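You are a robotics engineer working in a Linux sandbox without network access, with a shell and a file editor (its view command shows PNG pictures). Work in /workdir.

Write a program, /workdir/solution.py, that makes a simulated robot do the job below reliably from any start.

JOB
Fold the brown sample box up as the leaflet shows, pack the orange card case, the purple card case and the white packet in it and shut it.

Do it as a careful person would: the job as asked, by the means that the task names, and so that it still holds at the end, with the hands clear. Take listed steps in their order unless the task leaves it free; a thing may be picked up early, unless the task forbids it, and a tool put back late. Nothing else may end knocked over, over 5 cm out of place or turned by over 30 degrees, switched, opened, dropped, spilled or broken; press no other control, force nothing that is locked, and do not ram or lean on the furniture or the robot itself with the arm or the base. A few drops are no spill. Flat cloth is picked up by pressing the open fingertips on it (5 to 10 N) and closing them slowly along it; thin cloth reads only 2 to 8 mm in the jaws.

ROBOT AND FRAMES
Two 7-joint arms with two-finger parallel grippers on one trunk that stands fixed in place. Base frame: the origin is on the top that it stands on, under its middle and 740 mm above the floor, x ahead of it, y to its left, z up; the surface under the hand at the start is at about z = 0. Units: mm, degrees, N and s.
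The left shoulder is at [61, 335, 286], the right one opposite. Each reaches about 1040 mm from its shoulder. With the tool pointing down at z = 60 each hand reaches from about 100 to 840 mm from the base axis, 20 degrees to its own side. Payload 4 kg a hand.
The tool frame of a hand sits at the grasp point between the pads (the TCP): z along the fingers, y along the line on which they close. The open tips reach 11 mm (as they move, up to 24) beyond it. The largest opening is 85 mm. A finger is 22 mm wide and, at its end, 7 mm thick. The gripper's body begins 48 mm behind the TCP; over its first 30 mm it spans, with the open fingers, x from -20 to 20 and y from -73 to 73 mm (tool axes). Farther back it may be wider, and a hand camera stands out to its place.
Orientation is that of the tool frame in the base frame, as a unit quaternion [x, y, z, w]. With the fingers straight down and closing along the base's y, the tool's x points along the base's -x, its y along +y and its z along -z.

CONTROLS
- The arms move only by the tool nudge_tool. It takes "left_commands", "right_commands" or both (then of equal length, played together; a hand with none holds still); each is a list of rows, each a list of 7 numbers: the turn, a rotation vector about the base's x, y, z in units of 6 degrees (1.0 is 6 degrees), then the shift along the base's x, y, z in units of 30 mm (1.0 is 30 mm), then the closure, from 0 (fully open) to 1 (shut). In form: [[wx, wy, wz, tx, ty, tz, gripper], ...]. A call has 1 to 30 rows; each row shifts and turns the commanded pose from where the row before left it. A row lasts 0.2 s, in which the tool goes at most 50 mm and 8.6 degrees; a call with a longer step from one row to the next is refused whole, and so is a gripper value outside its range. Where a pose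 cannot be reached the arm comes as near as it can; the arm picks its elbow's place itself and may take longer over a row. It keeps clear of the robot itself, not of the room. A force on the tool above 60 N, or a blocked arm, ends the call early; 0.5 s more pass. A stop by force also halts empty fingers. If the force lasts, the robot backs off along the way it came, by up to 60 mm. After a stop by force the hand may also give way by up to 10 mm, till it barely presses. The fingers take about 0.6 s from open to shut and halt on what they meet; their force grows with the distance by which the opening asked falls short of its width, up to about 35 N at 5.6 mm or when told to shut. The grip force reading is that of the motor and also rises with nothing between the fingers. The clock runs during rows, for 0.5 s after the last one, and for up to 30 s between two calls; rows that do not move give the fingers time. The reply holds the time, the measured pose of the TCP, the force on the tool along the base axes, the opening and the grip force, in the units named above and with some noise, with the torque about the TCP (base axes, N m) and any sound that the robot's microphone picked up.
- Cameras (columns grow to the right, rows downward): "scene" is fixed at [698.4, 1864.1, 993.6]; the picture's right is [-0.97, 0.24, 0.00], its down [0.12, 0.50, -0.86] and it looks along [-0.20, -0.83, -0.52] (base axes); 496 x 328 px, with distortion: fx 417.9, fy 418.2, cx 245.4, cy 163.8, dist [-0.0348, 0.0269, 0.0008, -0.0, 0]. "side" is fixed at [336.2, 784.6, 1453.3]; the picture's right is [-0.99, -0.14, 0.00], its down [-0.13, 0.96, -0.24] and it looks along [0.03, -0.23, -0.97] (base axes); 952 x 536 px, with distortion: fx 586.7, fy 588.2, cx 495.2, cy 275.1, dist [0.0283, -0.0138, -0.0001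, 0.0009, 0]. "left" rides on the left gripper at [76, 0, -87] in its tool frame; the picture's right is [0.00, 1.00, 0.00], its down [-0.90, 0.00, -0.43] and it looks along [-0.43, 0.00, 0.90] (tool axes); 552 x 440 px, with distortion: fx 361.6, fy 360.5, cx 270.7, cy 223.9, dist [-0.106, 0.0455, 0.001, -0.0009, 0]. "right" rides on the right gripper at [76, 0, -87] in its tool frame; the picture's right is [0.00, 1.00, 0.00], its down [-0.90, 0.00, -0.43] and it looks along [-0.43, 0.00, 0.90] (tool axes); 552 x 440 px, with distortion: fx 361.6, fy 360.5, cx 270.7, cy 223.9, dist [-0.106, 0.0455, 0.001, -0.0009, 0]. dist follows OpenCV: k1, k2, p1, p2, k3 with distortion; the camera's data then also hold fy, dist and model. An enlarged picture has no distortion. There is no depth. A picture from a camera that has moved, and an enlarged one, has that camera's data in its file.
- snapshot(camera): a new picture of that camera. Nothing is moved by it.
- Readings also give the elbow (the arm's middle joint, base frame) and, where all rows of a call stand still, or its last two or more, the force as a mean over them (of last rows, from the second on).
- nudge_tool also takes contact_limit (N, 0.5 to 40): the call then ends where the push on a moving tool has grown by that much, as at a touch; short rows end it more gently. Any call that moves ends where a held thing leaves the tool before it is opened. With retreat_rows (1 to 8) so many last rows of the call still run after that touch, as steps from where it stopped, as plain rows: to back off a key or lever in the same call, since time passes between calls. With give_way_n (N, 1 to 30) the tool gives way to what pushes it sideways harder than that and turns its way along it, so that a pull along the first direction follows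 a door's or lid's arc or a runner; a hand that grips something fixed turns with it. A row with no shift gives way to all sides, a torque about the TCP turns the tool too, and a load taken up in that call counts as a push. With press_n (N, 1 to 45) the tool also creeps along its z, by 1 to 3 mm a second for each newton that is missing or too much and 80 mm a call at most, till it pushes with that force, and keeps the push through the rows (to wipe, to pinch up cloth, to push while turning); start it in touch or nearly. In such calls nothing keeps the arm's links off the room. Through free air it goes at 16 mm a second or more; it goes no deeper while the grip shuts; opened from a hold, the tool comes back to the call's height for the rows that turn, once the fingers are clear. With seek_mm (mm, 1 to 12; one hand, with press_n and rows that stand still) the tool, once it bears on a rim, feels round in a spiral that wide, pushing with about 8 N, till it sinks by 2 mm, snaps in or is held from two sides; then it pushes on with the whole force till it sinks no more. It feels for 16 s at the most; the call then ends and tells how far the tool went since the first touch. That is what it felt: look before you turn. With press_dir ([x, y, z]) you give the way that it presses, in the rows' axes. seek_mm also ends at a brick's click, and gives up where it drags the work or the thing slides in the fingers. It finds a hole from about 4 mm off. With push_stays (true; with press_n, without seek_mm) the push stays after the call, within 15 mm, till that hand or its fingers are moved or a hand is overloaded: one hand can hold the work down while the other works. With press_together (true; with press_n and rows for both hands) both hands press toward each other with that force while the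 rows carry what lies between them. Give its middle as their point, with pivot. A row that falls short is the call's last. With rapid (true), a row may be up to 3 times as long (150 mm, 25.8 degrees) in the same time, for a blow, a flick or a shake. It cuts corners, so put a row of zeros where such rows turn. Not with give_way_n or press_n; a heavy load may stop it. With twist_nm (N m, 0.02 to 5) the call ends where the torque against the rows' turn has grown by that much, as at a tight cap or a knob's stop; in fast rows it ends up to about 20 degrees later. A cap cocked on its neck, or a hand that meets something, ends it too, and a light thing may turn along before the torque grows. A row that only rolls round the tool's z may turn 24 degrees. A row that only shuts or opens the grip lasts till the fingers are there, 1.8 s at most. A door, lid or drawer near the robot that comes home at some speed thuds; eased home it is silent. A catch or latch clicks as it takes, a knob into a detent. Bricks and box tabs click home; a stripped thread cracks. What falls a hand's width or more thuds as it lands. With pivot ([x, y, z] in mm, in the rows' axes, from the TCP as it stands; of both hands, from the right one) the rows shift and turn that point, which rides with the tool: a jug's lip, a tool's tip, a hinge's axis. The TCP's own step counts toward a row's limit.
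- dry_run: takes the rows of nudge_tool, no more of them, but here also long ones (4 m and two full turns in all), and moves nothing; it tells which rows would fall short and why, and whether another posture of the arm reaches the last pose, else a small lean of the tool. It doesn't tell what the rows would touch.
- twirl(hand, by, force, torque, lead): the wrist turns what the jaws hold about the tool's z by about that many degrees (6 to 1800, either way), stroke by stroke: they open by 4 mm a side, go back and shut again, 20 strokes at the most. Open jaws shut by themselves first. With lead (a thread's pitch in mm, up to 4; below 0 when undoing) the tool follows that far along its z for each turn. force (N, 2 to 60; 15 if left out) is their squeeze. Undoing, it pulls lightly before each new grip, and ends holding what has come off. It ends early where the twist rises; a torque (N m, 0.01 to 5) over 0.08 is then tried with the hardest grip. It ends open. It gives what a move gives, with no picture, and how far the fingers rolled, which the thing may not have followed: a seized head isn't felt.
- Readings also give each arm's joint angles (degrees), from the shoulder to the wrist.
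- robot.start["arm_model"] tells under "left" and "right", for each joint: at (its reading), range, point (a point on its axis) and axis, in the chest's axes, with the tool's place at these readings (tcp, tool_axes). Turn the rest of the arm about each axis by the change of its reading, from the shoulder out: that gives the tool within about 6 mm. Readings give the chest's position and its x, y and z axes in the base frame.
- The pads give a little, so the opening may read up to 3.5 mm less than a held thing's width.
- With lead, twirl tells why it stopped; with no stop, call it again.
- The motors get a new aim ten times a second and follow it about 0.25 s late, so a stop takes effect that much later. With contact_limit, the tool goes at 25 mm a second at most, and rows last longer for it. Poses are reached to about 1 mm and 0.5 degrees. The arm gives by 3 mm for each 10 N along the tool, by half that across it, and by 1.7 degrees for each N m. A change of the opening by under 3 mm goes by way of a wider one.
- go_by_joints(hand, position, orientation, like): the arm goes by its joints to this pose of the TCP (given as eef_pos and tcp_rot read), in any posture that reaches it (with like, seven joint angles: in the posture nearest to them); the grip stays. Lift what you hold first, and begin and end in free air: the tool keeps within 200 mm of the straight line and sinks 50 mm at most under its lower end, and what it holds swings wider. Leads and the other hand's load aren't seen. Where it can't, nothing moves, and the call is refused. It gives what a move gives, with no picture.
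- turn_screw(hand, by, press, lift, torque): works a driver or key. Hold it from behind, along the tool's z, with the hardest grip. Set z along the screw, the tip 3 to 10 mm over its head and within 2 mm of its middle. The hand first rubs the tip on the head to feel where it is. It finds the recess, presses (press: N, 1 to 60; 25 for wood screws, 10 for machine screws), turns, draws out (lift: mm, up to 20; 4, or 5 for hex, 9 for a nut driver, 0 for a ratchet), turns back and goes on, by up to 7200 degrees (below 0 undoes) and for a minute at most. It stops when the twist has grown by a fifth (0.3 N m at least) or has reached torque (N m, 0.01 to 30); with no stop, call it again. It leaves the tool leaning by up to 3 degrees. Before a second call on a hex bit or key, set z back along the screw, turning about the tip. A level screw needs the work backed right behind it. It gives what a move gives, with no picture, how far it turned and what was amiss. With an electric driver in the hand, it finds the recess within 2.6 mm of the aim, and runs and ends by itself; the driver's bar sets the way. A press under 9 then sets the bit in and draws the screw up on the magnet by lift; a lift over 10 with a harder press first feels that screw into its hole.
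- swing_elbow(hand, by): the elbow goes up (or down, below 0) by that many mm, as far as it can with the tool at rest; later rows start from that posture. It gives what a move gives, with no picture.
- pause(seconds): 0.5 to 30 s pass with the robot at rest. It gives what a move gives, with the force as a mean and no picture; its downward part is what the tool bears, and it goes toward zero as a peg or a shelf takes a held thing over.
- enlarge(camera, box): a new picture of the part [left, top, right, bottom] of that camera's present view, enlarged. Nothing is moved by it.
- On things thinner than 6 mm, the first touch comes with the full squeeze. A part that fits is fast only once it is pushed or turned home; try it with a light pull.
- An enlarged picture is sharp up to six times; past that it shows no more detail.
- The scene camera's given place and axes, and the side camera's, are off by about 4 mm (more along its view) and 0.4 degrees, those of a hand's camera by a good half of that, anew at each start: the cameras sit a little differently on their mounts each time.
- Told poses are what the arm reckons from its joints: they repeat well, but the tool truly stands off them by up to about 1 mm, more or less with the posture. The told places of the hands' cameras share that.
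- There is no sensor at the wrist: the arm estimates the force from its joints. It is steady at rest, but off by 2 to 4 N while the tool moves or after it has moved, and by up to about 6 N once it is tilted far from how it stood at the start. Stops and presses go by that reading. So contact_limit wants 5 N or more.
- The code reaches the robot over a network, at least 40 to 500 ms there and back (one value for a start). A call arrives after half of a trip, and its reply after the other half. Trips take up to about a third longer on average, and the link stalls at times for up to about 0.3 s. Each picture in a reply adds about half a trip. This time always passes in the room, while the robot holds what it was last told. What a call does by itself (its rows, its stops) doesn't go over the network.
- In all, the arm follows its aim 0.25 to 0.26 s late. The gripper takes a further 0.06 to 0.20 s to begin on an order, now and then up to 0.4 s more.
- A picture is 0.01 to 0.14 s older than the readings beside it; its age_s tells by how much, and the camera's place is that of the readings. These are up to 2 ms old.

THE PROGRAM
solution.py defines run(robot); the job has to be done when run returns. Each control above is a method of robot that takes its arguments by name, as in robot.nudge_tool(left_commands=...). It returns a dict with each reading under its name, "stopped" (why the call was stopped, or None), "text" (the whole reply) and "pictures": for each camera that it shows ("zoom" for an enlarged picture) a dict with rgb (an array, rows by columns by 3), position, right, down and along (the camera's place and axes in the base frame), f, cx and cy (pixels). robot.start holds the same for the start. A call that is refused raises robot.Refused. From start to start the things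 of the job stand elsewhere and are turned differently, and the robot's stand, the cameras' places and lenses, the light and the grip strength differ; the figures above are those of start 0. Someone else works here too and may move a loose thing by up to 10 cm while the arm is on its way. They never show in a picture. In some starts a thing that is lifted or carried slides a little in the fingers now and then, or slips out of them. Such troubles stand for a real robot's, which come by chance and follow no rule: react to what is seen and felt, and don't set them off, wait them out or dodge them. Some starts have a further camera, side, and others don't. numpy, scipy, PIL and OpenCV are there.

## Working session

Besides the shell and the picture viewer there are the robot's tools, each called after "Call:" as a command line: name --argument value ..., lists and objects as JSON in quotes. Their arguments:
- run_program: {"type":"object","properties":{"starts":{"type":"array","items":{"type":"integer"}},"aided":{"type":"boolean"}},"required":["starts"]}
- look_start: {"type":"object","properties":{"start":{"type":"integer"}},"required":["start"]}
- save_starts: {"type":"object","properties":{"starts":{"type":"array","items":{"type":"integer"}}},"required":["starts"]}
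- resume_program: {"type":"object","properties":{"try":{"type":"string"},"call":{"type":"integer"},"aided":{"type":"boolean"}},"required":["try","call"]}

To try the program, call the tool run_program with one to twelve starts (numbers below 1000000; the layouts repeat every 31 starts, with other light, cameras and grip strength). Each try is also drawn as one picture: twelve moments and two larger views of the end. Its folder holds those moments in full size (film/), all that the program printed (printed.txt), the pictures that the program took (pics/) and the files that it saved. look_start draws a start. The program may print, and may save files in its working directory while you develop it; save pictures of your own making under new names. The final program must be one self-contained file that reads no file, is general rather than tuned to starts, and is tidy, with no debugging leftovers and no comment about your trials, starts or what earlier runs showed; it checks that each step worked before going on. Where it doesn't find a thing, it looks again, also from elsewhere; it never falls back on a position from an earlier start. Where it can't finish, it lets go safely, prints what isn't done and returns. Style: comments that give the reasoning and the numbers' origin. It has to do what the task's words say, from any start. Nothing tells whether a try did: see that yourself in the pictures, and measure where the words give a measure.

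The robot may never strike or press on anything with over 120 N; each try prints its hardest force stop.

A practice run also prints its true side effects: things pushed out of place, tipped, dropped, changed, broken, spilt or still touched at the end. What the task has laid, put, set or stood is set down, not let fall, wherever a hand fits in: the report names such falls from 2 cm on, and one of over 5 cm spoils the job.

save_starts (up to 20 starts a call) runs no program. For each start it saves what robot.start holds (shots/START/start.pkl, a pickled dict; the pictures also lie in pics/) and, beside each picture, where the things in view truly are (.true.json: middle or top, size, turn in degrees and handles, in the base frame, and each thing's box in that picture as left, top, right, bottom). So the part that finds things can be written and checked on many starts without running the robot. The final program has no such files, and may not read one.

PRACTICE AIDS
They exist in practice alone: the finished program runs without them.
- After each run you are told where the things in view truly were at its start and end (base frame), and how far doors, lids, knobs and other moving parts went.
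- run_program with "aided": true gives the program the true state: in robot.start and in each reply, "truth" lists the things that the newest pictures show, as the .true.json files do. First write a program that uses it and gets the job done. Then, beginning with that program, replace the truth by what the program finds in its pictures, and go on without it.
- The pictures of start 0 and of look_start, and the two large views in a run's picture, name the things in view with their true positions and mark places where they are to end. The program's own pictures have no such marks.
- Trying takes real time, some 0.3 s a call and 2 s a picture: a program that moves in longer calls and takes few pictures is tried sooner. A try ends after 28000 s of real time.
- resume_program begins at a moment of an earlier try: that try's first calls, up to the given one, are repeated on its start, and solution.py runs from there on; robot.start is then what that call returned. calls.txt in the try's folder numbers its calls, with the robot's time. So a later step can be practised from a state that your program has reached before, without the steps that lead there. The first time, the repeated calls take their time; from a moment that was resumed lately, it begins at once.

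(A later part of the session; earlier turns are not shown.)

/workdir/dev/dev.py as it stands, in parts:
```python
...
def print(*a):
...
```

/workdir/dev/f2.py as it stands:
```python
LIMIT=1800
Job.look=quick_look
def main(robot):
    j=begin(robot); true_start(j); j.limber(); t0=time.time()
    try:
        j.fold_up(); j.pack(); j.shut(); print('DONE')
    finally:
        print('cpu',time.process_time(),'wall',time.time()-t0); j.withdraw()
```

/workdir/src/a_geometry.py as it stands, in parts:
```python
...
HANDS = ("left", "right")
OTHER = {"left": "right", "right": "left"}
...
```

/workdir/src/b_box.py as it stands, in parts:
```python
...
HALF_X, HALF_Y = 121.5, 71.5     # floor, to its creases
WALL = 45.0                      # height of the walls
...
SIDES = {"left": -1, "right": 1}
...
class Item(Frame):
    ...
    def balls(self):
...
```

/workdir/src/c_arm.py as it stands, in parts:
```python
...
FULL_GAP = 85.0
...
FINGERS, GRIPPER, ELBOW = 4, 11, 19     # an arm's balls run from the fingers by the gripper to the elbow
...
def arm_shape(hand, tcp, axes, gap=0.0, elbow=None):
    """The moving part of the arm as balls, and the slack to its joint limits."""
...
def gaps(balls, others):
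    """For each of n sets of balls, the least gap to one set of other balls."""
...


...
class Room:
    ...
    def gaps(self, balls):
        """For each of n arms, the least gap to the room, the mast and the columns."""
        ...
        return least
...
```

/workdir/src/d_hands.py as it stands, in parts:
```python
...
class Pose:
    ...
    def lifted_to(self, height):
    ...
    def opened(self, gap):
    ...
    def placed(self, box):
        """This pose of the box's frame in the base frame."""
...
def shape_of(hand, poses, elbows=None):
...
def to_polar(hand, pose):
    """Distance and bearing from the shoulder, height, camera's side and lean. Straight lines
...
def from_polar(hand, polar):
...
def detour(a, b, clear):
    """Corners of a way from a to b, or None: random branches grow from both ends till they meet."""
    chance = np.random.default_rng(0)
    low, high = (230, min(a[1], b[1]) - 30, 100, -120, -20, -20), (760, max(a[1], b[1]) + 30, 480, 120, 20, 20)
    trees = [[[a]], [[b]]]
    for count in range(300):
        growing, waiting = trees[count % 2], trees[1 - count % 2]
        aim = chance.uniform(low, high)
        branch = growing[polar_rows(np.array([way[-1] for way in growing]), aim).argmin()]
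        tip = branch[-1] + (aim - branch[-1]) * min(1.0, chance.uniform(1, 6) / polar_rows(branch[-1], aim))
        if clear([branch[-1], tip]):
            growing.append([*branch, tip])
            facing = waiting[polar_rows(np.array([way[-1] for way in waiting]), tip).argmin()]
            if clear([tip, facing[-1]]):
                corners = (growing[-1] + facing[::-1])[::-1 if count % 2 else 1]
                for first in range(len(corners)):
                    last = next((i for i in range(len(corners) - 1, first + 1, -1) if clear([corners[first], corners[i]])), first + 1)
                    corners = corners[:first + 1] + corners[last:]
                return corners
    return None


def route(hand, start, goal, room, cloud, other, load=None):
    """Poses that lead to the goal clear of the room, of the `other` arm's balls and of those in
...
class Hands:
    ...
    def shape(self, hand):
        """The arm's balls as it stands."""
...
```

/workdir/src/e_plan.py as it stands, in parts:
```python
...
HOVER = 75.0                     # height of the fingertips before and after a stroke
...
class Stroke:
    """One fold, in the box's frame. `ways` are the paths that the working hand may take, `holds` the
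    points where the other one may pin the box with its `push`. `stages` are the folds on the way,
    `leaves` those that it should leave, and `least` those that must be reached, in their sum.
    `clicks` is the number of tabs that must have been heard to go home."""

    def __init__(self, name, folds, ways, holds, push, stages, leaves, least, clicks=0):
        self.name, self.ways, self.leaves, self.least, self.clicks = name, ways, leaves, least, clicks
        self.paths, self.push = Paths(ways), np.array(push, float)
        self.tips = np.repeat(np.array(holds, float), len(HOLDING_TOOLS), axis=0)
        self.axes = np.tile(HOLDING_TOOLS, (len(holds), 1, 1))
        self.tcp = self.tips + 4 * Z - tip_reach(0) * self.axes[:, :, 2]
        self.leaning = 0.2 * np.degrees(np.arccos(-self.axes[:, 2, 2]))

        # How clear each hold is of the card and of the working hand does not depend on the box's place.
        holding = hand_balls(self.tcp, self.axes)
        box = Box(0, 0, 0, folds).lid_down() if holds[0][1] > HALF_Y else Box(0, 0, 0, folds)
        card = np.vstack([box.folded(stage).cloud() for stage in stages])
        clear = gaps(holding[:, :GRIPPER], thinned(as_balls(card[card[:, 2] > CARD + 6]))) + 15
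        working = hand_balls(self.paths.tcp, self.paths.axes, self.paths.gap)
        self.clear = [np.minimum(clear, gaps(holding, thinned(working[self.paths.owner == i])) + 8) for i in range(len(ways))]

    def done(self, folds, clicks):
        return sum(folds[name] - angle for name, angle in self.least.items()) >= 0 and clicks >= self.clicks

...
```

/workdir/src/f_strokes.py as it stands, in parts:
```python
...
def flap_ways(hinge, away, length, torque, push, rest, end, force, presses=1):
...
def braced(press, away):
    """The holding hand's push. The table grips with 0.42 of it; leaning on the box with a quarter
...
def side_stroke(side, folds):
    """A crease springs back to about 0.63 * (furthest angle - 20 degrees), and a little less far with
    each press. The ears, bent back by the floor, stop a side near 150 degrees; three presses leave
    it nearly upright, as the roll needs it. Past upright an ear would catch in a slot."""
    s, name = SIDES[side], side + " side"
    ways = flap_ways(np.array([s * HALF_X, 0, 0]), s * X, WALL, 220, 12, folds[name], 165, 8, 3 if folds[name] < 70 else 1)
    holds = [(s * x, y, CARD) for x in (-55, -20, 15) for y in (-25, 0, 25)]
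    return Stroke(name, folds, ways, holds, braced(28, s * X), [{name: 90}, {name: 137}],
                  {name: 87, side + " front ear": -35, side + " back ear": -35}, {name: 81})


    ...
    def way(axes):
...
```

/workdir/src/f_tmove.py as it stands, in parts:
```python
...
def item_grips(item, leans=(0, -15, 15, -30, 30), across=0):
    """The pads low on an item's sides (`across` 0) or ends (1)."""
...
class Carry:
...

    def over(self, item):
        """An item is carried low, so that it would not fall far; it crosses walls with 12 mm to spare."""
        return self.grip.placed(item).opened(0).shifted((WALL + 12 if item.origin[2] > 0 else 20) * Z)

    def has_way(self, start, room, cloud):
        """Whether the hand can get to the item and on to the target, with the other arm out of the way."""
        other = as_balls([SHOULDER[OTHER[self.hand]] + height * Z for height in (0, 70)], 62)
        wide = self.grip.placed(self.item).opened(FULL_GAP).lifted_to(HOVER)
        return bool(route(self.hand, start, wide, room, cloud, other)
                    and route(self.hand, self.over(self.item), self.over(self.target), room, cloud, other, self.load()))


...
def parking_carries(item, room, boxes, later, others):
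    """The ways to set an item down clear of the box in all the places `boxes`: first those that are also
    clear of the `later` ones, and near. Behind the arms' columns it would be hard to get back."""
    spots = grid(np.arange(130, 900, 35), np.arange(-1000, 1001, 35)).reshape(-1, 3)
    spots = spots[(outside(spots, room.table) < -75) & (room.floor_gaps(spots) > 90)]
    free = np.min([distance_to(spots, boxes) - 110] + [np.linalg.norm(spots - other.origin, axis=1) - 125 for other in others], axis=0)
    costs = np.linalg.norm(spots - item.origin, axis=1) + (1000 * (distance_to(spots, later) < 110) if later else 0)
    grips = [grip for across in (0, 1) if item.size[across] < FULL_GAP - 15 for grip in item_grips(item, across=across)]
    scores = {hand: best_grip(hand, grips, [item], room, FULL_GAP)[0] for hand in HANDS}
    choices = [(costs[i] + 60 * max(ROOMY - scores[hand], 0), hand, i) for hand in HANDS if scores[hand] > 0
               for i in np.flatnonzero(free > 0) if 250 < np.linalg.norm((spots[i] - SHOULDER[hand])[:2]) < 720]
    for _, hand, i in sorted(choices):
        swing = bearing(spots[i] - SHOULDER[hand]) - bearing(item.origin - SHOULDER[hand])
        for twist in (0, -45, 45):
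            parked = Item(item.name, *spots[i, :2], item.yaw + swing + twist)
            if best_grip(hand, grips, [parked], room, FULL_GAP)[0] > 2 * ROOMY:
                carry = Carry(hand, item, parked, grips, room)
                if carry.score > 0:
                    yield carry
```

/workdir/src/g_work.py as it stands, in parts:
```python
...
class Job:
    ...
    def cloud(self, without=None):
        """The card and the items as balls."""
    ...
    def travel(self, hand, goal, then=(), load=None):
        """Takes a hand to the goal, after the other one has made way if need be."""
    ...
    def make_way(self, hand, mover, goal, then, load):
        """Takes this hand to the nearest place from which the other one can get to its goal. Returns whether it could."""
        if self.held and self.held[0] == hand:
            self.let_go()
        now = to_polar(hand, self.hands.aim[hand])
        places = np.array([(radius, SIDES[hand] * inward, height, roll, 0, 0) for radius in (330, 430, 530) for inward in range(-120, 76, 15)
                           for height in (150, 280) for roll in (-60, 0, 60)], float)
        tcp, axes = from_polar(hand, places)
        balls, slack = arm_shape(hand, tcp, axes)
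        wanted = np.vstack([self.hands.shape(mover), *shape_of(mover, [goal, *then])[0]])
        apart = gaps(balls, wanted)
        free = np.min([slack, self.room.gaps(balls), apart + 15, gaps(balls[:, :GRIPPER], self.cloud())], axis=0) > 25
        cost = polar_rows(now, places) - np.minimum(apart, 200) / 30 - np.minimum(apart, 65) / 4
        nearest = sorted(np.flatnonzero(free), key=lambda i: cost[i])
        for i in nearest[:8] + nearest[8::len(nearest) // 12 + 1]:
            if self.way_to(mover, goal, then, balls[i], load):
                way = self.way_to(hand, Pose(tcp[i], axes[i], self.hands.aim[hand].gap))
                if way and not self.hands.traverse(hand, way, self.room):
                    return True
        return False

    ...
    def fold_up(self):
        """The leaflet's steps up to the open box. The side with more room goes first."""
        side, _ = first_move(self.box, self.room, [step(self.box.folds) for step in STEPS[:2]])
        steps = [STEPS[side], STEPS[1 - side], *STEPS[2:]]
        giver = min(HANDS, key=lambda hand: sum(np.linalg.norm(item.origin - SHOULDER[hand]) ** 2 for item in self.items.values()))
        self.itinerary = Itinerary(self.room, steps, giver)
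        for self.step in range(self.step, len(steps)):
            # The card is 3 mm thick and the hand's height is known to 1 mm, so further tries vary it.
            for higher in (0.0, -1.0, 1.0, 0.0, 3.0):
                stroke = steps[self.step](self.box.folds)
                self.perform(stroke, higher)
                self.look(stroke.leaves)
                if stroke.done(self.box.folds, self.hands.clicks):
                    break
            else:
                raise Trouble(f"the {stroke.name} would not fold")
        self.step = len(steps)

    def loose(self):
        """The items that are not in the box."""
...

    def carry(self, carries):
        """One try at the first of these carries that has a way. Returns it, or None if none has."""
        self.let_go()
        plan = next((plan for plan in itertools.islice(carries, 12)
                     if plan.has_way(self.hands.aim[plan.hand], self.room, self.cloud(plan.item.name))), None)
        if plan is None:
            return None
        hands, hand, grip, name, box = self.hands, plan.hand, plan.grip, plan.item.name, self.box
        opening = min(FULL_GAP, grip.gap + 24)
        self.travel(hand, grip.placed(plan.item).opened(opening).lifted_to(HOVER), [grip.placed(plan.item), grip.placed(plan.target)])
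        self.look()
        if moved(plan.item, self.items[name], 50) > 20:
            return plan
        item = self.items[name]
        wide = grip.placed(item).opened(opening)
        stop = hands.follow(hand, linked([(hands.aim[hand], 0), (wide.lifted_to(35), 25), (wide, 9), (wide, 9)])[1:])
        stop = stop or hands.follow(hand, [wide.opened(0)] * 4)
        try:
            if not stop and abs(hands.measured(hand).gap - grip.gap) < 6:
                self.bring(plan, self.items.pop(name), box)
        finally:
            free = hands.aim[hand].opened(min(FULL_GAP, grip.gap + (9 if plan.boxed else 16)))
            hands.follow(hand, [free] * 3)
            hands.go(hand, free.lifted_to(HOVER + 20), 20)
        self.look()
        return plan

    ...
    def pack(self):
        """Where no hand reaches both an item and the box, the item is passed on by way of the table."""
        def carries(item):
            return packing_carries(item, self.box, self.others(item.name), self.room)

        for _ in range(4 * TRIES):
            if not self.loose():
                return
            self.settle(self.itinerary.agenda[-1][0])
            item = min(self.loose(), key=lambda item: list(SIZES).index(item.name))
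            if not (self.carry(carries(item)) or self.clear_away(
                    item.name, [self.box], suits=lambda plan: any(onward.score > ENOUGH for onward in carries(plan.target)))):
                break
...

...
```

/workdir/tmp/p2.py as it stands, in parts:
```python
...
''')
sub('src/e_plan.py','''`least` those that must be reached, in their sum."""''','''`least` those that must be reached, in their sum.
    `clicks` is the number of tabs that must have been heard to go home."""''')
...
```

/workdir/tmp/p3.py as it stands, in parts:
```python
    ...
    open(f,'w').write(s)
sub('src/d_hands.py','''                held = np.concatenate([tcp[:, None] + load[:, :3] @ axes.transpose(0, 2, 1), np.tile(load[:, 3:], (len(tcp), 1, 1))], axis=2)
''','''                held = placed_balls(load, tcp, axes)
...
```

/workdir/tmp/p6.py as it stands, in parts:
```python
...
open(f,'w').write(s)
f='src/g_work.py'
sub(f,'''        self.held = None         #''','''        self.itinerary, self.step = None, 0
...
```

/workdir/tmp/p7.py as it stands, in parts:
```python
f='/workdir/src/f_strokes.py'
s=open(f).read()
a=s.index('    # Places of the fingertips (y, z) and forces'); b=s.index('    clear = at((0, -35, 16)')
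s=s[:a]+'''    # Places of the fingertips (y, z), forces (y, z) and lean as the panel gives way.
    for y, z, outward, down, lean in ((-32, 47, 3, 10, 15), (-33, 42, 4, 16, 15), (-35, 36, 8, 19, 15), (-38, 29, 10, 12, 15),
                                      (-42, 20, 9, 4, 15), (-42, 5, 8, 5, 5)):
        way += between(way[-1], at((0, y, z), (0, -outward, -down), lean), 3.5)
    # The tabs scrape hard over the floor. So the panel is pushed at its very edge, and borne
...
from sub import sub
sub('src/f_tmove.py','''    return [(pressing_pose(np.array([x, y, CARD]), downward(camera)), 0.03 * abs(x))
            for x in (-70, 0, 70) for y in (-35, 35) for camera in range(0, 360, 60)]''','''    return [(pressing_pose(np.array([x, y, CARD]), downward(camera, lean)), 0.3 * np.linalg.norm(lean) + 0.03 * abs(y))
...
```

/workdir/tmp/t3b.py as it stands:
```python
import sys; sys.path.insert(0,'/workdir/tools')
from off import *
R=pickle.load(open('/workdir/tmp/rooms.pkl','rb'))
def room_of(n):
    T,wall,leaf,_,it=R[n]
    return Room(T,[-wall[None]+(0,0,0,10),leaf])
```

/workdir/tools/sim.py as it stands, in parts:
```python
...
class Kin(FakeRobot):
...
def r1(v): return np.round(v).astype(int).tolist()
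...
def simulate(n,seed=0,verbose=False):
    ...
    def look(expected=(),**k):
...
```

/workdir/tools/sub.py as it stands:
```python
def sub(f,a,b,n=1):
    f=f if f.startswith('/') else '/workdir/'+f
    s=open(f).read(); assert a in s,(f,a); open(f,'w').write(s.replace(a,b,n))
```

View /workdir/tmp/m.png

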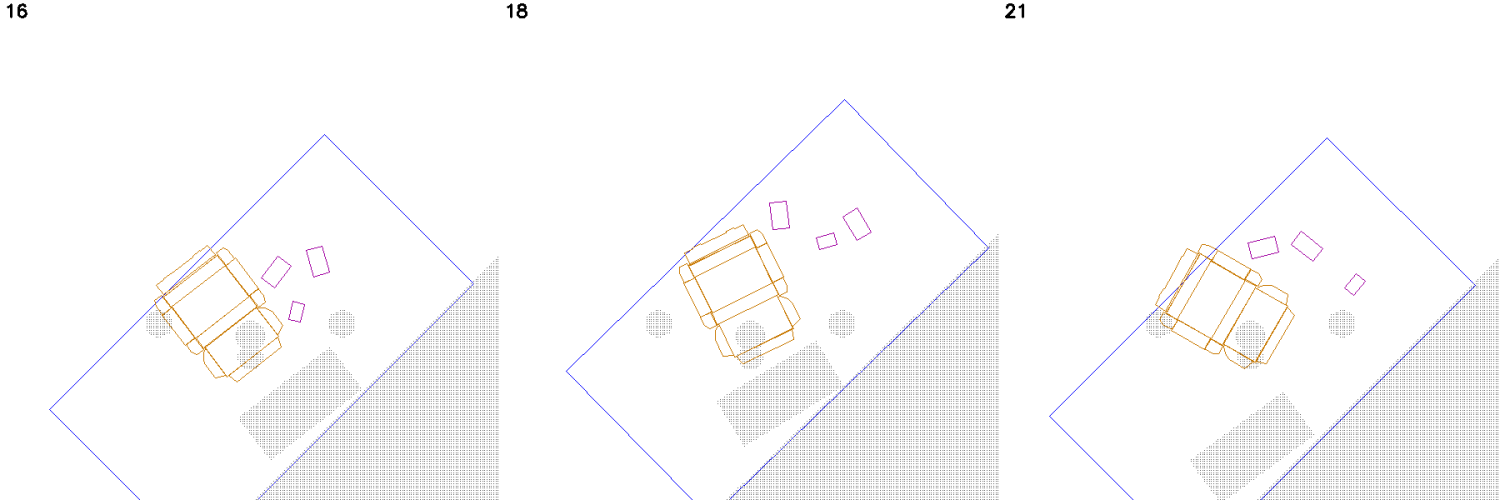

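```bash
cd /workdir && python3 - <<'E'
import sys; sys.path.insert(0,'tools')
from sub import sub
sub('src/f_tmove.py','''    grips = item_grips(item)
    scores''','''    grips = [grip for across in (0, 1) if item.size[across] < FULL_GAP - 15 for grip in item_grips(item, across=across)]
    scores''')
E
cd tmp; cat > d3.py <<'E'
import sys; sys.path.insert(0,'/workdir/tools')
from sim import *
j=simulate(14); H=j.hands
for h in HANDS:
    o=OTHER[h]; print(h,r1(H.aim[h].tcp),r1(to_polar(h,H.aim[h])))
    b=shape_of(h,[H.aim[h]])[0][0]; ob=H.shape(o)
    for name,d in (('out',(60,0,0,0,0,0)),('in',(-60,0,0,0,0,0)),('up',(0,0,60,0,0,0)),('back',(0,-8*SIDES[h],0,0,0,0))):
        P=to_polar(h,H.aim[h])+np.outer(np.arange(7),d); balls,slack=arm_shape(h,*from_polar(h,P))
        print(' ',name,'slack',r1(slack),'room',r1(j.room.gaps(balls)),'other',r1(gaps(balls,ob)),'cloud',r1(gaps(balls[:,:GRIPPER],j.cloud())))
E
(timeout 300 python3 d3.py > a.txt &  timeout 300 python3 d2.py 16 >b.txt; wait); cut -c1-260 a.txt b.txt
```

```text
14/0 FAIL Trouble('no clear way for the right hand') pack>settle>slide>travel t530 looks 49 cpu 24 ls10 r:o5[70, -191]>[445, -650] r:p23[130, 12]>[620, -475] r:w30[213, -93]>[585, -615] |l[298, 14]y167 rs18 lfe16 rfe17 fw14 iw17 lbe25 rbe21 |r[199, 127]y-166 b
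left [266, -144, 98] [517, -67, 98, -10, 0, 0]
  out slack [116, 145, 86, 27, -32, -91, -150] room [143, 141, 140, 150, 152, 152, 152] other [28, 14, -2, -15, -29, -32, -34] cloud [16, 69, 128, 183, 220, 183, 141]
  in slack [116, 89, 65, 43, 23, 5, -44] room [143, 141, 117, 92, 89, 89, 29] other [28, 29, -15, -46, -62, -62, -23] cloud [16, 31, 56, 61, 59, 54, 31]
  up slack [116, 150, 164, 136, 104, 67, 10] room [143, 141, 140, 139, 139, 139, 140] other [28, 36, 43, 47, 49, 48, 41] cloud [16, 67, 125, 185, 245, 304, 364]
  back slack [116, 116, 116, 116, 116, 116, 116] room [143, 105, 40, 8, -42, -43, -108] other [28, 37, 48, 60, 72, 83, 89] cloud [16, 6, 22, 67, 119, 168, 209]
right [215, 19, 114] [381, 66, 114, -52, -34, 21]
  out slack [94, 106, 119, 113, 56, -1, -59] room [75, 51, 7, -19, -11, -61, -117] other [28, -28, -69, -90, -75, -41, -28] cloud [85, 71, 70, 52, 51, 85, 137]
  in slack [94, 82, 70, 58, 23, -10, -30] room [75, 36, -7, -14, 23, -25, -57] other [28, 67, 51, 54, 62, 89, 132] cloud [85, 73, 41, 25, 64, 111, 159]
  up slack [94, 106, 116, 114, 80, 45, 9] room [75, 82, 91, 101, 111, 121, 129] other [28, 0, -12, -23, -38, -61, -73] cloud [85, 139, 193, 247, 298, 352, 408]
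  back slack [94, 80, 65, 48, 29, 8, -16] room [75, 107, 117, 90, 86, 98, 117] other [28, 18, -14, -34, -59, -63, -73] cloud [85, 77, 53, 31, 32, 60, 86]
slides 0 [([467, -177], 43), ([497, -222], 43)]
slides 0 [([467, -177], 43), ([497, -222], 43)]
slides 0 [([467, -177], 43), ([497, -222], 43)]
slides 0 [([467, -177], 43), ([497, -222], 43)]
slides 0 [([497, -222], 43)]
16/0 ok t607 looks 61 cpu 15 ls12 l:o35[284, -243]>[270, -335] r:p26[246, -93]>[340, -440] r:w26[103, -167]>[200, -545] |r[467, -177]y43 rs32 lfe14 rfe35 fw28 iw26 lbe17 rbe32 bw28 llw22 rlw31 lf26 |r[497, -222]y43 l:o34IN r:p3IN r:w30IN l19
```

```bash
cd /workdir/tmp; cat > d3.py <<'E'
import sys; sys.path.insert(0,'/workdir/tools')
from sim import *
args=[]; f=Job.make_way
def mw(self,*a): args.append(a); return f(self,*a)
Job.make_way=mw
j=simulate(14); H=j.hands
g=Job.way_to
def wt(self,hand,goal,*a,**k):
    t=time.time(); r=g(self,hand,goal,*a,**k); print(hand,r1(to_polar(hand,goal)),bool(r),'%.1f'%(time.time()-t)); return r
Job.way_to=wt
f(j,*args[-2])
E
timeout 300 python3 d3.py | cut -c1-200
```

```text
14/0 FAIL Trouble('no clear way for the right hand') pack>settle>slide>travel t530 looks 49 cpu 24 ls10 r:o5[70, -191]>[445, -650] r:p23[130, 12]>[620, -475] r:w30[213, -93]>[585, -615] |l[298, 14]y16
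right [555, 62, 94, 42, 0, 0] True 0.0
left [330, 120, 150, 0, 0, 0] False 0.2
right [555, 62, 94, 42, 0, 0] True 0.0
left [330, 120, 150, 60, 0, 0] False 0.2
right [555, 62, 94, 42, 0, 0] True 0.0
left [330, 120, 280, 0, 0, 0] False 0.2
right [555, 62, 94, 42, 0, 0] True 0.0
left [330, 120, 280, 60, 0, 0] False 0.2
```

```bash
cd /workdir && python3 - <<'E'
import sys; sys.path.insert(0,'tools')
from sub import sub
f='src/d_hands.py'
sub(f,'''    low, high = (230, min(a[1], b[1]) - 30, 100, -120, -20, -20), (760, max(a[1], b[1]) + 30, 480, 120, 20, 20)
''','''    low = np.min([a, b, (230, a[1], 100, 0, 0, 0)], axis=0) - (0, 25, 0, 30, 5, 5)
    high = np.max([a, b, (700, a[1], 480, 0, 0, 0)], axis=0) + (0, 25, 0, 30, 5, 5)
''')
sub(f,'for count in range(300):','for count in range(1000):')
sub(f,'chance.uniform(1, 6)','chance.uniform(0.7, 4)')
f='src/g_work.py'
sub(f,'for radius in (330, 430, 530)','for radius in (260, 330, 430, 530)')
sub(f,'for height in (150, 280)','for height in (150, 280, 400)')
E
cd tools; time timeout 570 python3 sim.py -s 1 | cut -c1-420
```

```text
1/1 ok t719 looks 76 cpu 16 slides 5 parks 6
0/1 ok t654 looks 67 cpu 21 slides 5 parks 3
3/1 ok t581 looks 58 cpu 17 slides 2 parks 2
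2/1 ok t702 looks 73 cpu 25 slides 5 parks 5
4/1 ok t581 looks 58 cpu 18 slides 2 parks 2
5/1 ok t574 looks 56 cpu 18 slides 1 parks 2
7/1 ok t641 looks 63 cpu 12 slides 3 parks 3
6/1 ok t635 looks 62 cpu 17 slides 4 parks 2
8/1 ok t554 looks 58 cpu 10 slides 1 parks 3
9/1 ok t583 looks 58 cpu 18 slides 2 parks 2
10/1 ok t568 looks 55 cpu 17 slides 2 parks 1
11/1 ok t586 looks 58 cpu 17 slides 2 parks 2
12/1 ok t692 looks 69 cpu 18 slides 3 parks 5
13/1 ok t534 looks 54 cpu 12 slides 1 parks 2
14/1 ok t628 looks 62 cpu 20 slides 4 parks 2
15/1 ok t642 looks 66 cpu 24 slides 4 parks 3
17/1 ok t540 looks 53 cpu 7 slides 1 parks 1
16/1 ok t603 looks 61 cpu 14 slides 2 parks 3
19/1 ok t527 looks 53 cpu 13 slides 3 parks 0
18/1 ok t554 looks 57 cpu 17 slides 1 parks 3
20/1 ok t600 looks 59 cpu 17 slides 4 parks 1
21/1 ok t602 looks 61 cpu 17 slides 2 parks 3
22/1 ok t596 looks 61 cpu 18 slides 2 parks 3
23/1 ok t569 looks 58 cpu 16 slides 2 parks 2
25/1 ok t643 looks 65 cpu 17 slides 4 parks 3
24/1 FAIL Trouble('no clear way for the left hand') pack>carry>travel t471 looks 49 cpu 21 ls32 rs17 !o lfe32 rfe14 fw28 r:o30[381, -317]>[340, -440] r:p30[445, -213]>[585, -440] |r[492, -232]y34 iw29 lbe24 rbe35 bw31 llw25 rlw35 lf24 r:o30IN r:p35IN
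26/1 ok t566 looks 59 cpu 7 slides 1 parks 3
27/1 ok t660 looks 66 cpu 17 slides 4 parks 3
28/1 ok t581 looks 58 cpu 18 slides 2 parks 2
30/1 ok t570 looks 59 cpu 9 slides 1 parks 3
29/1 ok t638 looks 65 cpu 17 slides 4 parks 3
real	4m14.189s
user	8m13.079s
sys	0m11.256s
```

```bash
cd /workdir && python3 - <<'E'
import sys; sys.path.insert(0,'tools')
from sub import sub
f='src/g_work.py'
sub(f,'''        plan = next((plan for plan in itertools.islice(carries, 12)
                     if plan.has_way(self.hands.aim[plan.hand], self.room, self.cloud(plan.item.name))), None)
        if plan is None:
            return None
        hands, hand, grip, name, box = self.hands, plan.hand, plan.grip, plan.item.name, self.box
        opening = min(FULL_GAP, grip.gap + 24)
        self.travel(hand, grip.placed(plan.item).opened(opening).lifted_to(HOVER), [grip.placed(plan.item), grip.placed(plan.target)])
        self.look()
''','''        plan = next(filter(self.approach, itertools.islice(carries, 12)), None)
        if plan is None:
            return None
        hands, hand, grip, name, box = self.hands, plan.hand, plan.grip, plan.item.name, self.box
        self.look()
''')
sub(f,'wide = grip.placed(item).opened(opening)','wide = plan.wide(item)')
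sub(f,'''    def carry(self, carries):''','''    def approach(self, plan):
        """Takes the open hand over the item; returns False where this carry has no way."""
        if not plan.has_way(self.hands.aim[plan.hand], self.room, self.cloud(plan.item.name)):
            return False
        try:
            self.travel(plan.hand, plan.wide(plan.item).lifted_to(HOVER), [plan.grip.placed(item) for item in (plan.item, plan.target)])
        except Trouble:
            return False
        return True

    def carry(self, carries):''')
sub(f,'''            if not self.loose():
                return
''','''            if not self.loose():
                self.items = {}          # they go with the box now
                return
''')
sub(f,'''            for higher in (0.0, -1.0, 1.0, 0.0, 3.0):
                stroke = steps[self.step](self.box.folds)
''','''            # Folds are seen to a few degrees only, so each asks a little less than the one before.
            for tries, higher in enumerate((0.0, -1.0, 1.0, 0.0, 3.0)):
                stroke = steps[self.step](self.box.folds)
''')
sub(f,'stroke.done(self.box.folds, self.hands.clicks)','stroke.done(self.box.folds, self.hands.clicks, 1.5 * tries)')
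f='src/f_tmove.py'
sub(f,'''    def over(self, item):''','''    def wide(self, item):
        return self.grip.placed(item).opened(min(FULL_GAP, self.grip.gap + 24))

    def over(self, item):''')
sub(f,'''        wide = self.grip.placed(self.item).opened(FULL_GAP).lifted_to(HOVER)
        return bool(route(self.hand, start, wide, room''','''        return bool(route(self.hand, start, self.wide(self.item).lifted_to(HOVER), room''')
f='src/e_plan.py'
sub(f,'''`leaves` those that it should leave, and `least` those that must be reached, in their sum.
    `clicks` is''','''`leaves` those that it should leave, and `least` those that must be reached, in their sum, with
    none over `most`. `clicks` is''')
sub(f,'''leaves, least, clicks=0):
        self.name, self.ways, self.leaves, self.least, self.clicks = name, ways, leaves, least, clicks''','''leaves, least, most=math.inf, clicks=0):
        self.name, self.ways, self.leaves, self.least, self.most, self.clicks = name, ways, leaves, least, most, clicks''')
sub(f,'''    def done(self, folds, clicks):
        return sum(folds[name] - angle for name, angle in self.least.items()) >= 0 and clicks >= self.clicks''','''    def done(self, folds, clicks, slack):
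        return (sum(folds[name] - angle for name, angle in self.least.items()) >= -slack
                and max(folds[name] for name in self.least) <= self.most + slack and clicks >= self.clicks)''')
f='src/f_strokes.py'
sub(f,'''Past upright an ear would catch in a slot."""
    s, name = SIDES[side], side + " side"
    ways = flap_ways(np.array([s * HALF_X, 0, 0]), s * X, WALL, 220, 12, folds[name], 165, 8, 3 if folds[name] < 70 else 1)
''','''Past upright an ear would catch in a slot,
    so from there the side is pushed back from within."""
    s, name = SIDES[side], side + " side"
    hinge, rest = np.array([s * HALF_X, 0, 0]), folds[name]
    if rest > 90:
        away, ways = -s * X, flap_ways(hinge, -s * X, WALL, 100, 5, 180 - rest, 98, 2)
    else:
        away, ways = s * X, flap_ways(hinge, s * X, WALL, 220, 12, rest, 165, 8, 3 if rest < 70 else 1)
''')
sub(f,'''holds, braced(28, s * X), [{name: 90}, {name: 137}],
                  {name: 87, side + " front ear": -35, side + " back ear": -35}, {name: 81})''','''holds, braced(28, away), [{name: 90}, {name: 137}],
                  {name: 85, side + " front ear": -33, side + " back ear": -33}, {name: 80}, most=92)''')
E
cat dev/f1.py; cd tools; timeout 200 python3 sim.py -s 1 24 0; df -h /workdir | tail -1; cd ..; cat src/h_view.py src/i_room.py; ./b.sh dev/f1.py
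```

```text
LIMIT=3000
Job.look=true_look
def main(robot):
    j=begin(robot); true_start(j); j.limber()
    try:
        j.fold_up(); j.pack(); j.shut(); print('DONE')
    finally:
        print('cpu',time.process_time()); j.withdraw()
0/1 ok t648 looks 67 cpu 20 slides 5 parks 3
24/1 ok t588 looks 58 cpu 31 slides 1 parks 3
/dev/vda        252G  2.5G   79G   4% /

# ---------------------------------------------------------------- pictures

class View:
    """A picture with its camera, the colours in it, and the part that the robot hides."""

    def __init__(self, picture, robot_balls):
        self.rgb = np.asarray(picture["rgb"])[..., :3]
        self.position = np.array(picture["position"], float)
        self.axes = np.array([picture["right"], picture["down"], picture["along"]], float)
        self.focus = np.array([picture["f"], picture.get("fy") or picture["f"]], float)
        self.centre = np.array([picture["cx"], picture["cy"]], float)
        self.lens = np.array(picture.get("dist") if picture.get("dist") is not None else np.zeros(5), float)
        self.size = np.array(self.rgb.shape[1::-1])

        # Logarithms turn light and colour cast into offsets, and the blue table gives those.
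        # Relative to it, warmth is 0.45 on white, 1.0 on the card and above 1.2 on orange;
        # green is below -0.3 on purple and near 0 on everything else but orange.
        self.smooth = cv2.GaussianBlur(self.rgb.astype(np.float32), (0, 0), 0.7)
        red, green, blue = np.moveaxis(np.log(self.smooth + 3), -1, 0)
        colours = np.stack([red - blue, green - (red + blue) / 2, (red + green + blue) / 3])
        table = (colours[0] < -0.2) & (np.abs(colours[1] - 0.02) < 0.08) & (colours[2] > 3.4)
        reference = np.median(colours[:, table], axis=1) if table.mean() > 0.01 else np.array([-0.4, 0.02, 4.4])
        self.warmth, self.green, self.light = colours - reference[:, None, None]

        self.hidden = np.zeros(self.warmth.shape, np.uint8)
        for ball in robot_balls:
            self.hide(ball)
        self.hidden = self.hidden > 0
        self.blue = (np.abs(self.warmth) < 0.2) & (np.abs(self.green) < 0.09) & (self.light > -1.0)
        self.brown = (self.warmth > 0.8) & (self.warmth < 1.55) & (np.abs(self.green - 0.06) < 0.09) & (self.light > -1.3)
        self.white = (np.abs(self.warmth - 0.47) < 0.17) & (np.abs(self.green) < 0.08) & (self.light > 0.35)

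    def hide(self, ball):
        toward = ball[:3] - self.position
        distance = np.linalg.norm(toward)
        if distance > ball[3] + 15 and toward @ self.axes[2] > 0:
            side = unit(np.cross(toward, self.axes[1]))
            ring = np.outer(cos(np.arange(0, 360, 20)), side) + np.outer(sin(np.arange(0, 360, 20)), np.cross(unit(toward), side))
            self.paint(self.hidden, ball[:3] + ring * ball[3] * distance / math.sqrt(distance ** 2 - ball[3] ** 2))

    def paint(self, canvas, outline, value=1):
        cv2.fillPoly(canvas, [np.round(self.pixels(outline) * 8).astype(np.int32)], value, shift=3)

    def pixels(self, points):
        seen = (np.asarray(points, float) - self.position) @ self.axes.T
        x, y = np.moveaxis(np.clip(seen[..., :2] / np.maximum(seen[..., 2:], 1.0), -20, 20), -1, 0)
        k1, k2, p1, p2, k3 = self.lens
        square = np.minimum(x * x + y * y, 1.5)     # the lens model holds inside the picture only
        scale = 1 + square * (k1 + square * (k2 + square * k3))
        bent = np.stack([x * scale + 2 * p1 * x * y + p2 * (square + 2 * x * x),
                         y * scale + 2 * p2 * x * y + p1 * (square + 2 * y * y)], axis=-1)
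        return bent * self.focus + self.centre

    def on_level(self, pixels, height):
        """Where the rays through these pixels meet a level plane."""
        matrix = np.array([[self.focus[0], 0, self.centre[0]], [0, self.focus[1], self.centre[1]], [0, 0, 1]])
        flat = cv2.undistortPoints(np.asarray(pixels, float).reshape(-1, 1, 2), matrix, self.lens).reshape(-1, 2)
        rays = np.column_stack([flat, np.ones(len(flat))]) @ self.axes
        return self.position + rays * ((height - self.position[2]) / np.minimum(rays[:, 2:], -1e-3))

    def sample(self, image, pixels, outside=0.0):
        """An image's values at these pixels."""
        flat = np.asarray(pixels, np.float32).reshape(-1, 2)
        padded = np.resize(flat, (len(flat) // 1000 + 1, 1000, 2))      # remap wants a modest 2-d array
        values = cv2.remap(np.asarray(image, np.float32), padded, None, cv2.INTER_LINEAR,
                           borderMode=cv2.BORDER_CONSTANT, borderValue=outside)
        return values.ravel()[:len(flat)].reshape(np.shape(pixels)[:-1])

    def evidence(self, mask, points):
        """1 where the mask covers a point's picture, -1 where not, 0 where it is not seen."""
        return self.sample((2.0 * mask - 1) * ~self.hidden, self.pixels(points))


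# ---------------------------------------------------------------- finding the room

LEAFLET_HALF_WIDTH, LEAFLET_DEPTH, LEAFLET_RUN, LEAFLET_HEIGHT = 210.0, 193.0, 135.0, 265.0


def best_run(values):
    """The stretch of a sequence with the largest sum."""
    sums = np.concatenate([[0], np.cumsum(values)])
    end = np.argmax(sums - np.minimum.accumulate(sums))
    return np.argmin(sums[:end + 1]), end


def find_table(views):
    """The rectangle that holds the most blue and the least floor and wall. Returns its edges as
    rows of outward normal and offset, the two long ones first, or None."""
    cell = 8.0
    ticks = np.arange(-1500, 1500, cell)
    blue, beyond = 0, 0
    for view in views:
        # Card, paper and the robot may hide the table; they speak neither for nor against it.
        things = cv2.dilate((view.brown | view.white | view.hidden).astype(np.uint8), np.ones((5, 5), np.uint8)) > 0
        pixels = view.pixels(grid(ticks, ticks))
        blue = np.maximum(blue, view.sample(view.blue & ~view.hidden, pixels))
        beyond = np.maximum(beyond, view.sample(~view.blue & ~things, pixels))
    if blue.sum() * cell ** 2 < 1e5:
        return None
    evidence = np.where(blue > 0.5, 1.0, -0.02 - beyond).astype(np.float32)

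    def fit(yaw):
        middle = -ticks[0] / cell
        turned = cv2.warpAffine(evidence, cv2.getRotationMatrix2D((middle, middle), yaw, 1), evidence.shape, borderValue=-0.02)
        rows = best_run(np.maximum(turned, 0).sum(1) - 10)
        for _ in range(3):
            columns = best_run(turned[slice(*rows)].sum(0))
            rows = best_run(turned[:, slice(*columns)].sum(1))
        (left, right), (low, high) = (ticks[0] + (np.array(run) - 0.5) * cell for run in (columns, rows))
        edges = np.column_stack([level(yaw + np.array([0, 180, 90, 270])), [right, -left, high, -low]])
        return turned[slice(*rows), slice(*columns)].sum(), edges if right - left < high - low else edges[[2, 3, 0, 1]]

    return max(map(fit, np.arange(0, 90, 0.75)), key=lambda result: result[0])[1]


def find_leaflet(views, table):
    """The leaflet is a white, printed board that leans back. Its frame: origin at the middle of
    its lower edge, y to the back. Returns the frame and how well it fits (0 to 1)."""
    def board(xs, ups):
        return np.array([(x * LEAFLET_HALF_WIDTH, up * LEAFLET_RUN, up * LEAFLET_HEIGHT) for x in xs for up in ups])

    inside = board(np.linspace(-0.94, 0.94, 9), np.linspace(0.04, 0.96, 6))
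    around = np.vstack([board((-1.08, 1.08), np.linspace(0.1, 0.9, 6)), board(np.linspace(-0.9, 0.9, 9), (1.08,)),
                        [(x, -15, 0) for x in np.linspace(-190, 190, 9)]])
    papers = []
    for view in views:
        reach = max(3, round(75 * view.focus[0] / np.linalg.norm(view.position)))
        closed = cv2.morphologyEx(view.white.astype(np.uint8), cv2.MORPH_CLOSE, cv2.getStructuringElement(cv2.MORPH_ELLIPSE, (reach, reach)))
        printed = cv2.dilate((view.brown & (closed > 0)).astype(np.uint8), np.ones((2 * reach, 2 * reach), np.uint8))
        papers.append((2.0 * (closed & printed) - 1) * ~view.hidden)

    def fit(places):
        frames = turn(np.outer(places[:, 2], Z))
        points = (places * (1, 1, 0))[:, None] + np.vstack([inside, around]) @ frames.transpose(0, 2, 1)
        total = 0
        for view, paper in zip(views, papers):
            values = view.sample(paper, view.pixels(points))
            squarely = dot(unit(view.position - points[:, 0]), frames @ unit((0, -LEAFLET_HEIGHT, LEAFLET_RUN)))
            in_front = np.clip(squarely / 0.4, 0, 1)
            total = total + in_front * (2 * values[:, :len(inside)].mean(1) - values[:, len(inside):].mean(1)) / 3
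        return total / len(views)

    # It stands toward the back of the table and is read from the front, whichever edge that is.
    spots = grid(*[np.arange(-1300, 1300, 20)] * 2).reshape(-1, 3)
    depths = table[:, 3] - spots @ table[:, :3].T
    places = np.vstack([spots[(depths.min(1) > 0) & (depths[:, edge] < 400)] + (0, 0, bearing(table[edge]) - 90 + askew)
                        for edge in (0, 1) for askew in range(-48, 49, 8)])
    best = places[fit(places).argmax()]
    for step in (12, 6, 3):
        places = best + np.stack(np.meshgrid(*[np.arange(-2, 3)] * 3), axis=-1).reshape(-1, 3) * (step, step, step / 4)
        best = places[fit(places).argmax()]
    return Frame(*best), fit(best[None])[0]


def leaflet_solid(frame):
    slope = unit((0, -LEAFLET_HEIGHT, LEAFLET_RUN))
    faces = [(X, LEAFLET_HALF_WIDTH), (-X, LEAFLET_HALF_WIDTH), (Y, LEAFLET_DEPTH), (Z, LEAFLET_HEIGHT), (slope, 0), (-Y, 0)]
    return np.array([[*(frame.axes @ normal), offset + frame.axes @ normal @ frame.origin] for normal, offset in faces])
```

```bash
cd /workdir; ls; wc -l src/* dev/dev.py dev/f1.py dev/f2.py solution.py; cat dev/f1.py; cat b.sh l.sh l2.sh
```

```text
__pycache__
b.sh
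dev
l.sh
l2.sh
pics
runs
shots
solution.py
src
start0
tmp
tools
    93 src/a_geometry.py
   126 src/b_box.py
   160 src/c_arm.py
   216 src/d_hands.py
   171 src/e_plan.py
   317 src/f_strokes.py
   265 src/f_tmove.py
   341 src/g_work.py
    73 src/h_view.py
    87 src/i_room.py
   143 dev/dev.py
     8 dev/f1.py
     8 dev/f2.py
  2001 solution.py
  4009 total
LIMIT=3000
Job.look=true_look
def main(robot):
    j=begin(robot); true_start(j); j.limber()
    try:
        j.fold_up(); j.pack(); j.shut(); print('DONE')
    finally:
        print('cpu',time.process_time()); j.withdraw()
#!/bin/bash
# build solution.py from src/, dev/dev.py and one experiment: b.sh exp.py [runprefix call]...
cd /workdir
echo 'def run(robot): pass' > solution.py
python3 - "$@" <<'P'
import sys,glob
st={}
import os
for r,c in zip(sys.argv[2::2],sys.argv[3::2]):
    d=glob.glob(f'runs/{r}*')[0]; n=min(k for k in (int(f[:-4]) for f in os.listdir(d+'/state')) if k>=int(c)); st[(r,int(c))]=open(d+f'/state/{n}.pkl','rb').read()
    if n!=int(c): print('state',n,'for',c)
src=''.join(open(f).read() for f in sorted(glob.glob('src/*.py')))
open('solution.py','w').write(f'RESUME={st!r}\n'+src+open('dev/dev.py').read()+open(sys.argv[1]).read())
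P
python3 -m py_compile solution.py
#!/bin/bash
# l.sh [lines] [runprefix]
n=${2:-$(ls /workdir/runs | tail -1 | cut -d_ -f1)}
for d in /workdir/runs/${n}*; do echo "== $(basename $d)"; tail -${1:-60} $d/log.txt 2>/dev/null; tail -8 $d/printed.txt; done
#!/bin/bash
# compact logs: l2.sh [runprefix] [lines]
n=${1:-$(ls /workdir/runs | tail -1 | cut -d_ -f1)}
for d in /workdir/runs/${n}*; do echo "== $(basename $d)"; grep -v -E "make way|== |^ +[~^]+$" $d/log.txt | sed -E 's/ box \[[^]]*\] y[-0-9.]+//; s/ z\[[^]]*\]//; s/ d\[-?0\.[0-9], -?0\.[0-9]\] -?0\.[0-9]//; s/ cpu [0-2]$//; s/ card case//; s/ +/ /g; s/worker //' | tail -${2:-200} | tr '\n' ';' | cut -c1-6000; echo; tail -8 $d/printed.txt; done
```

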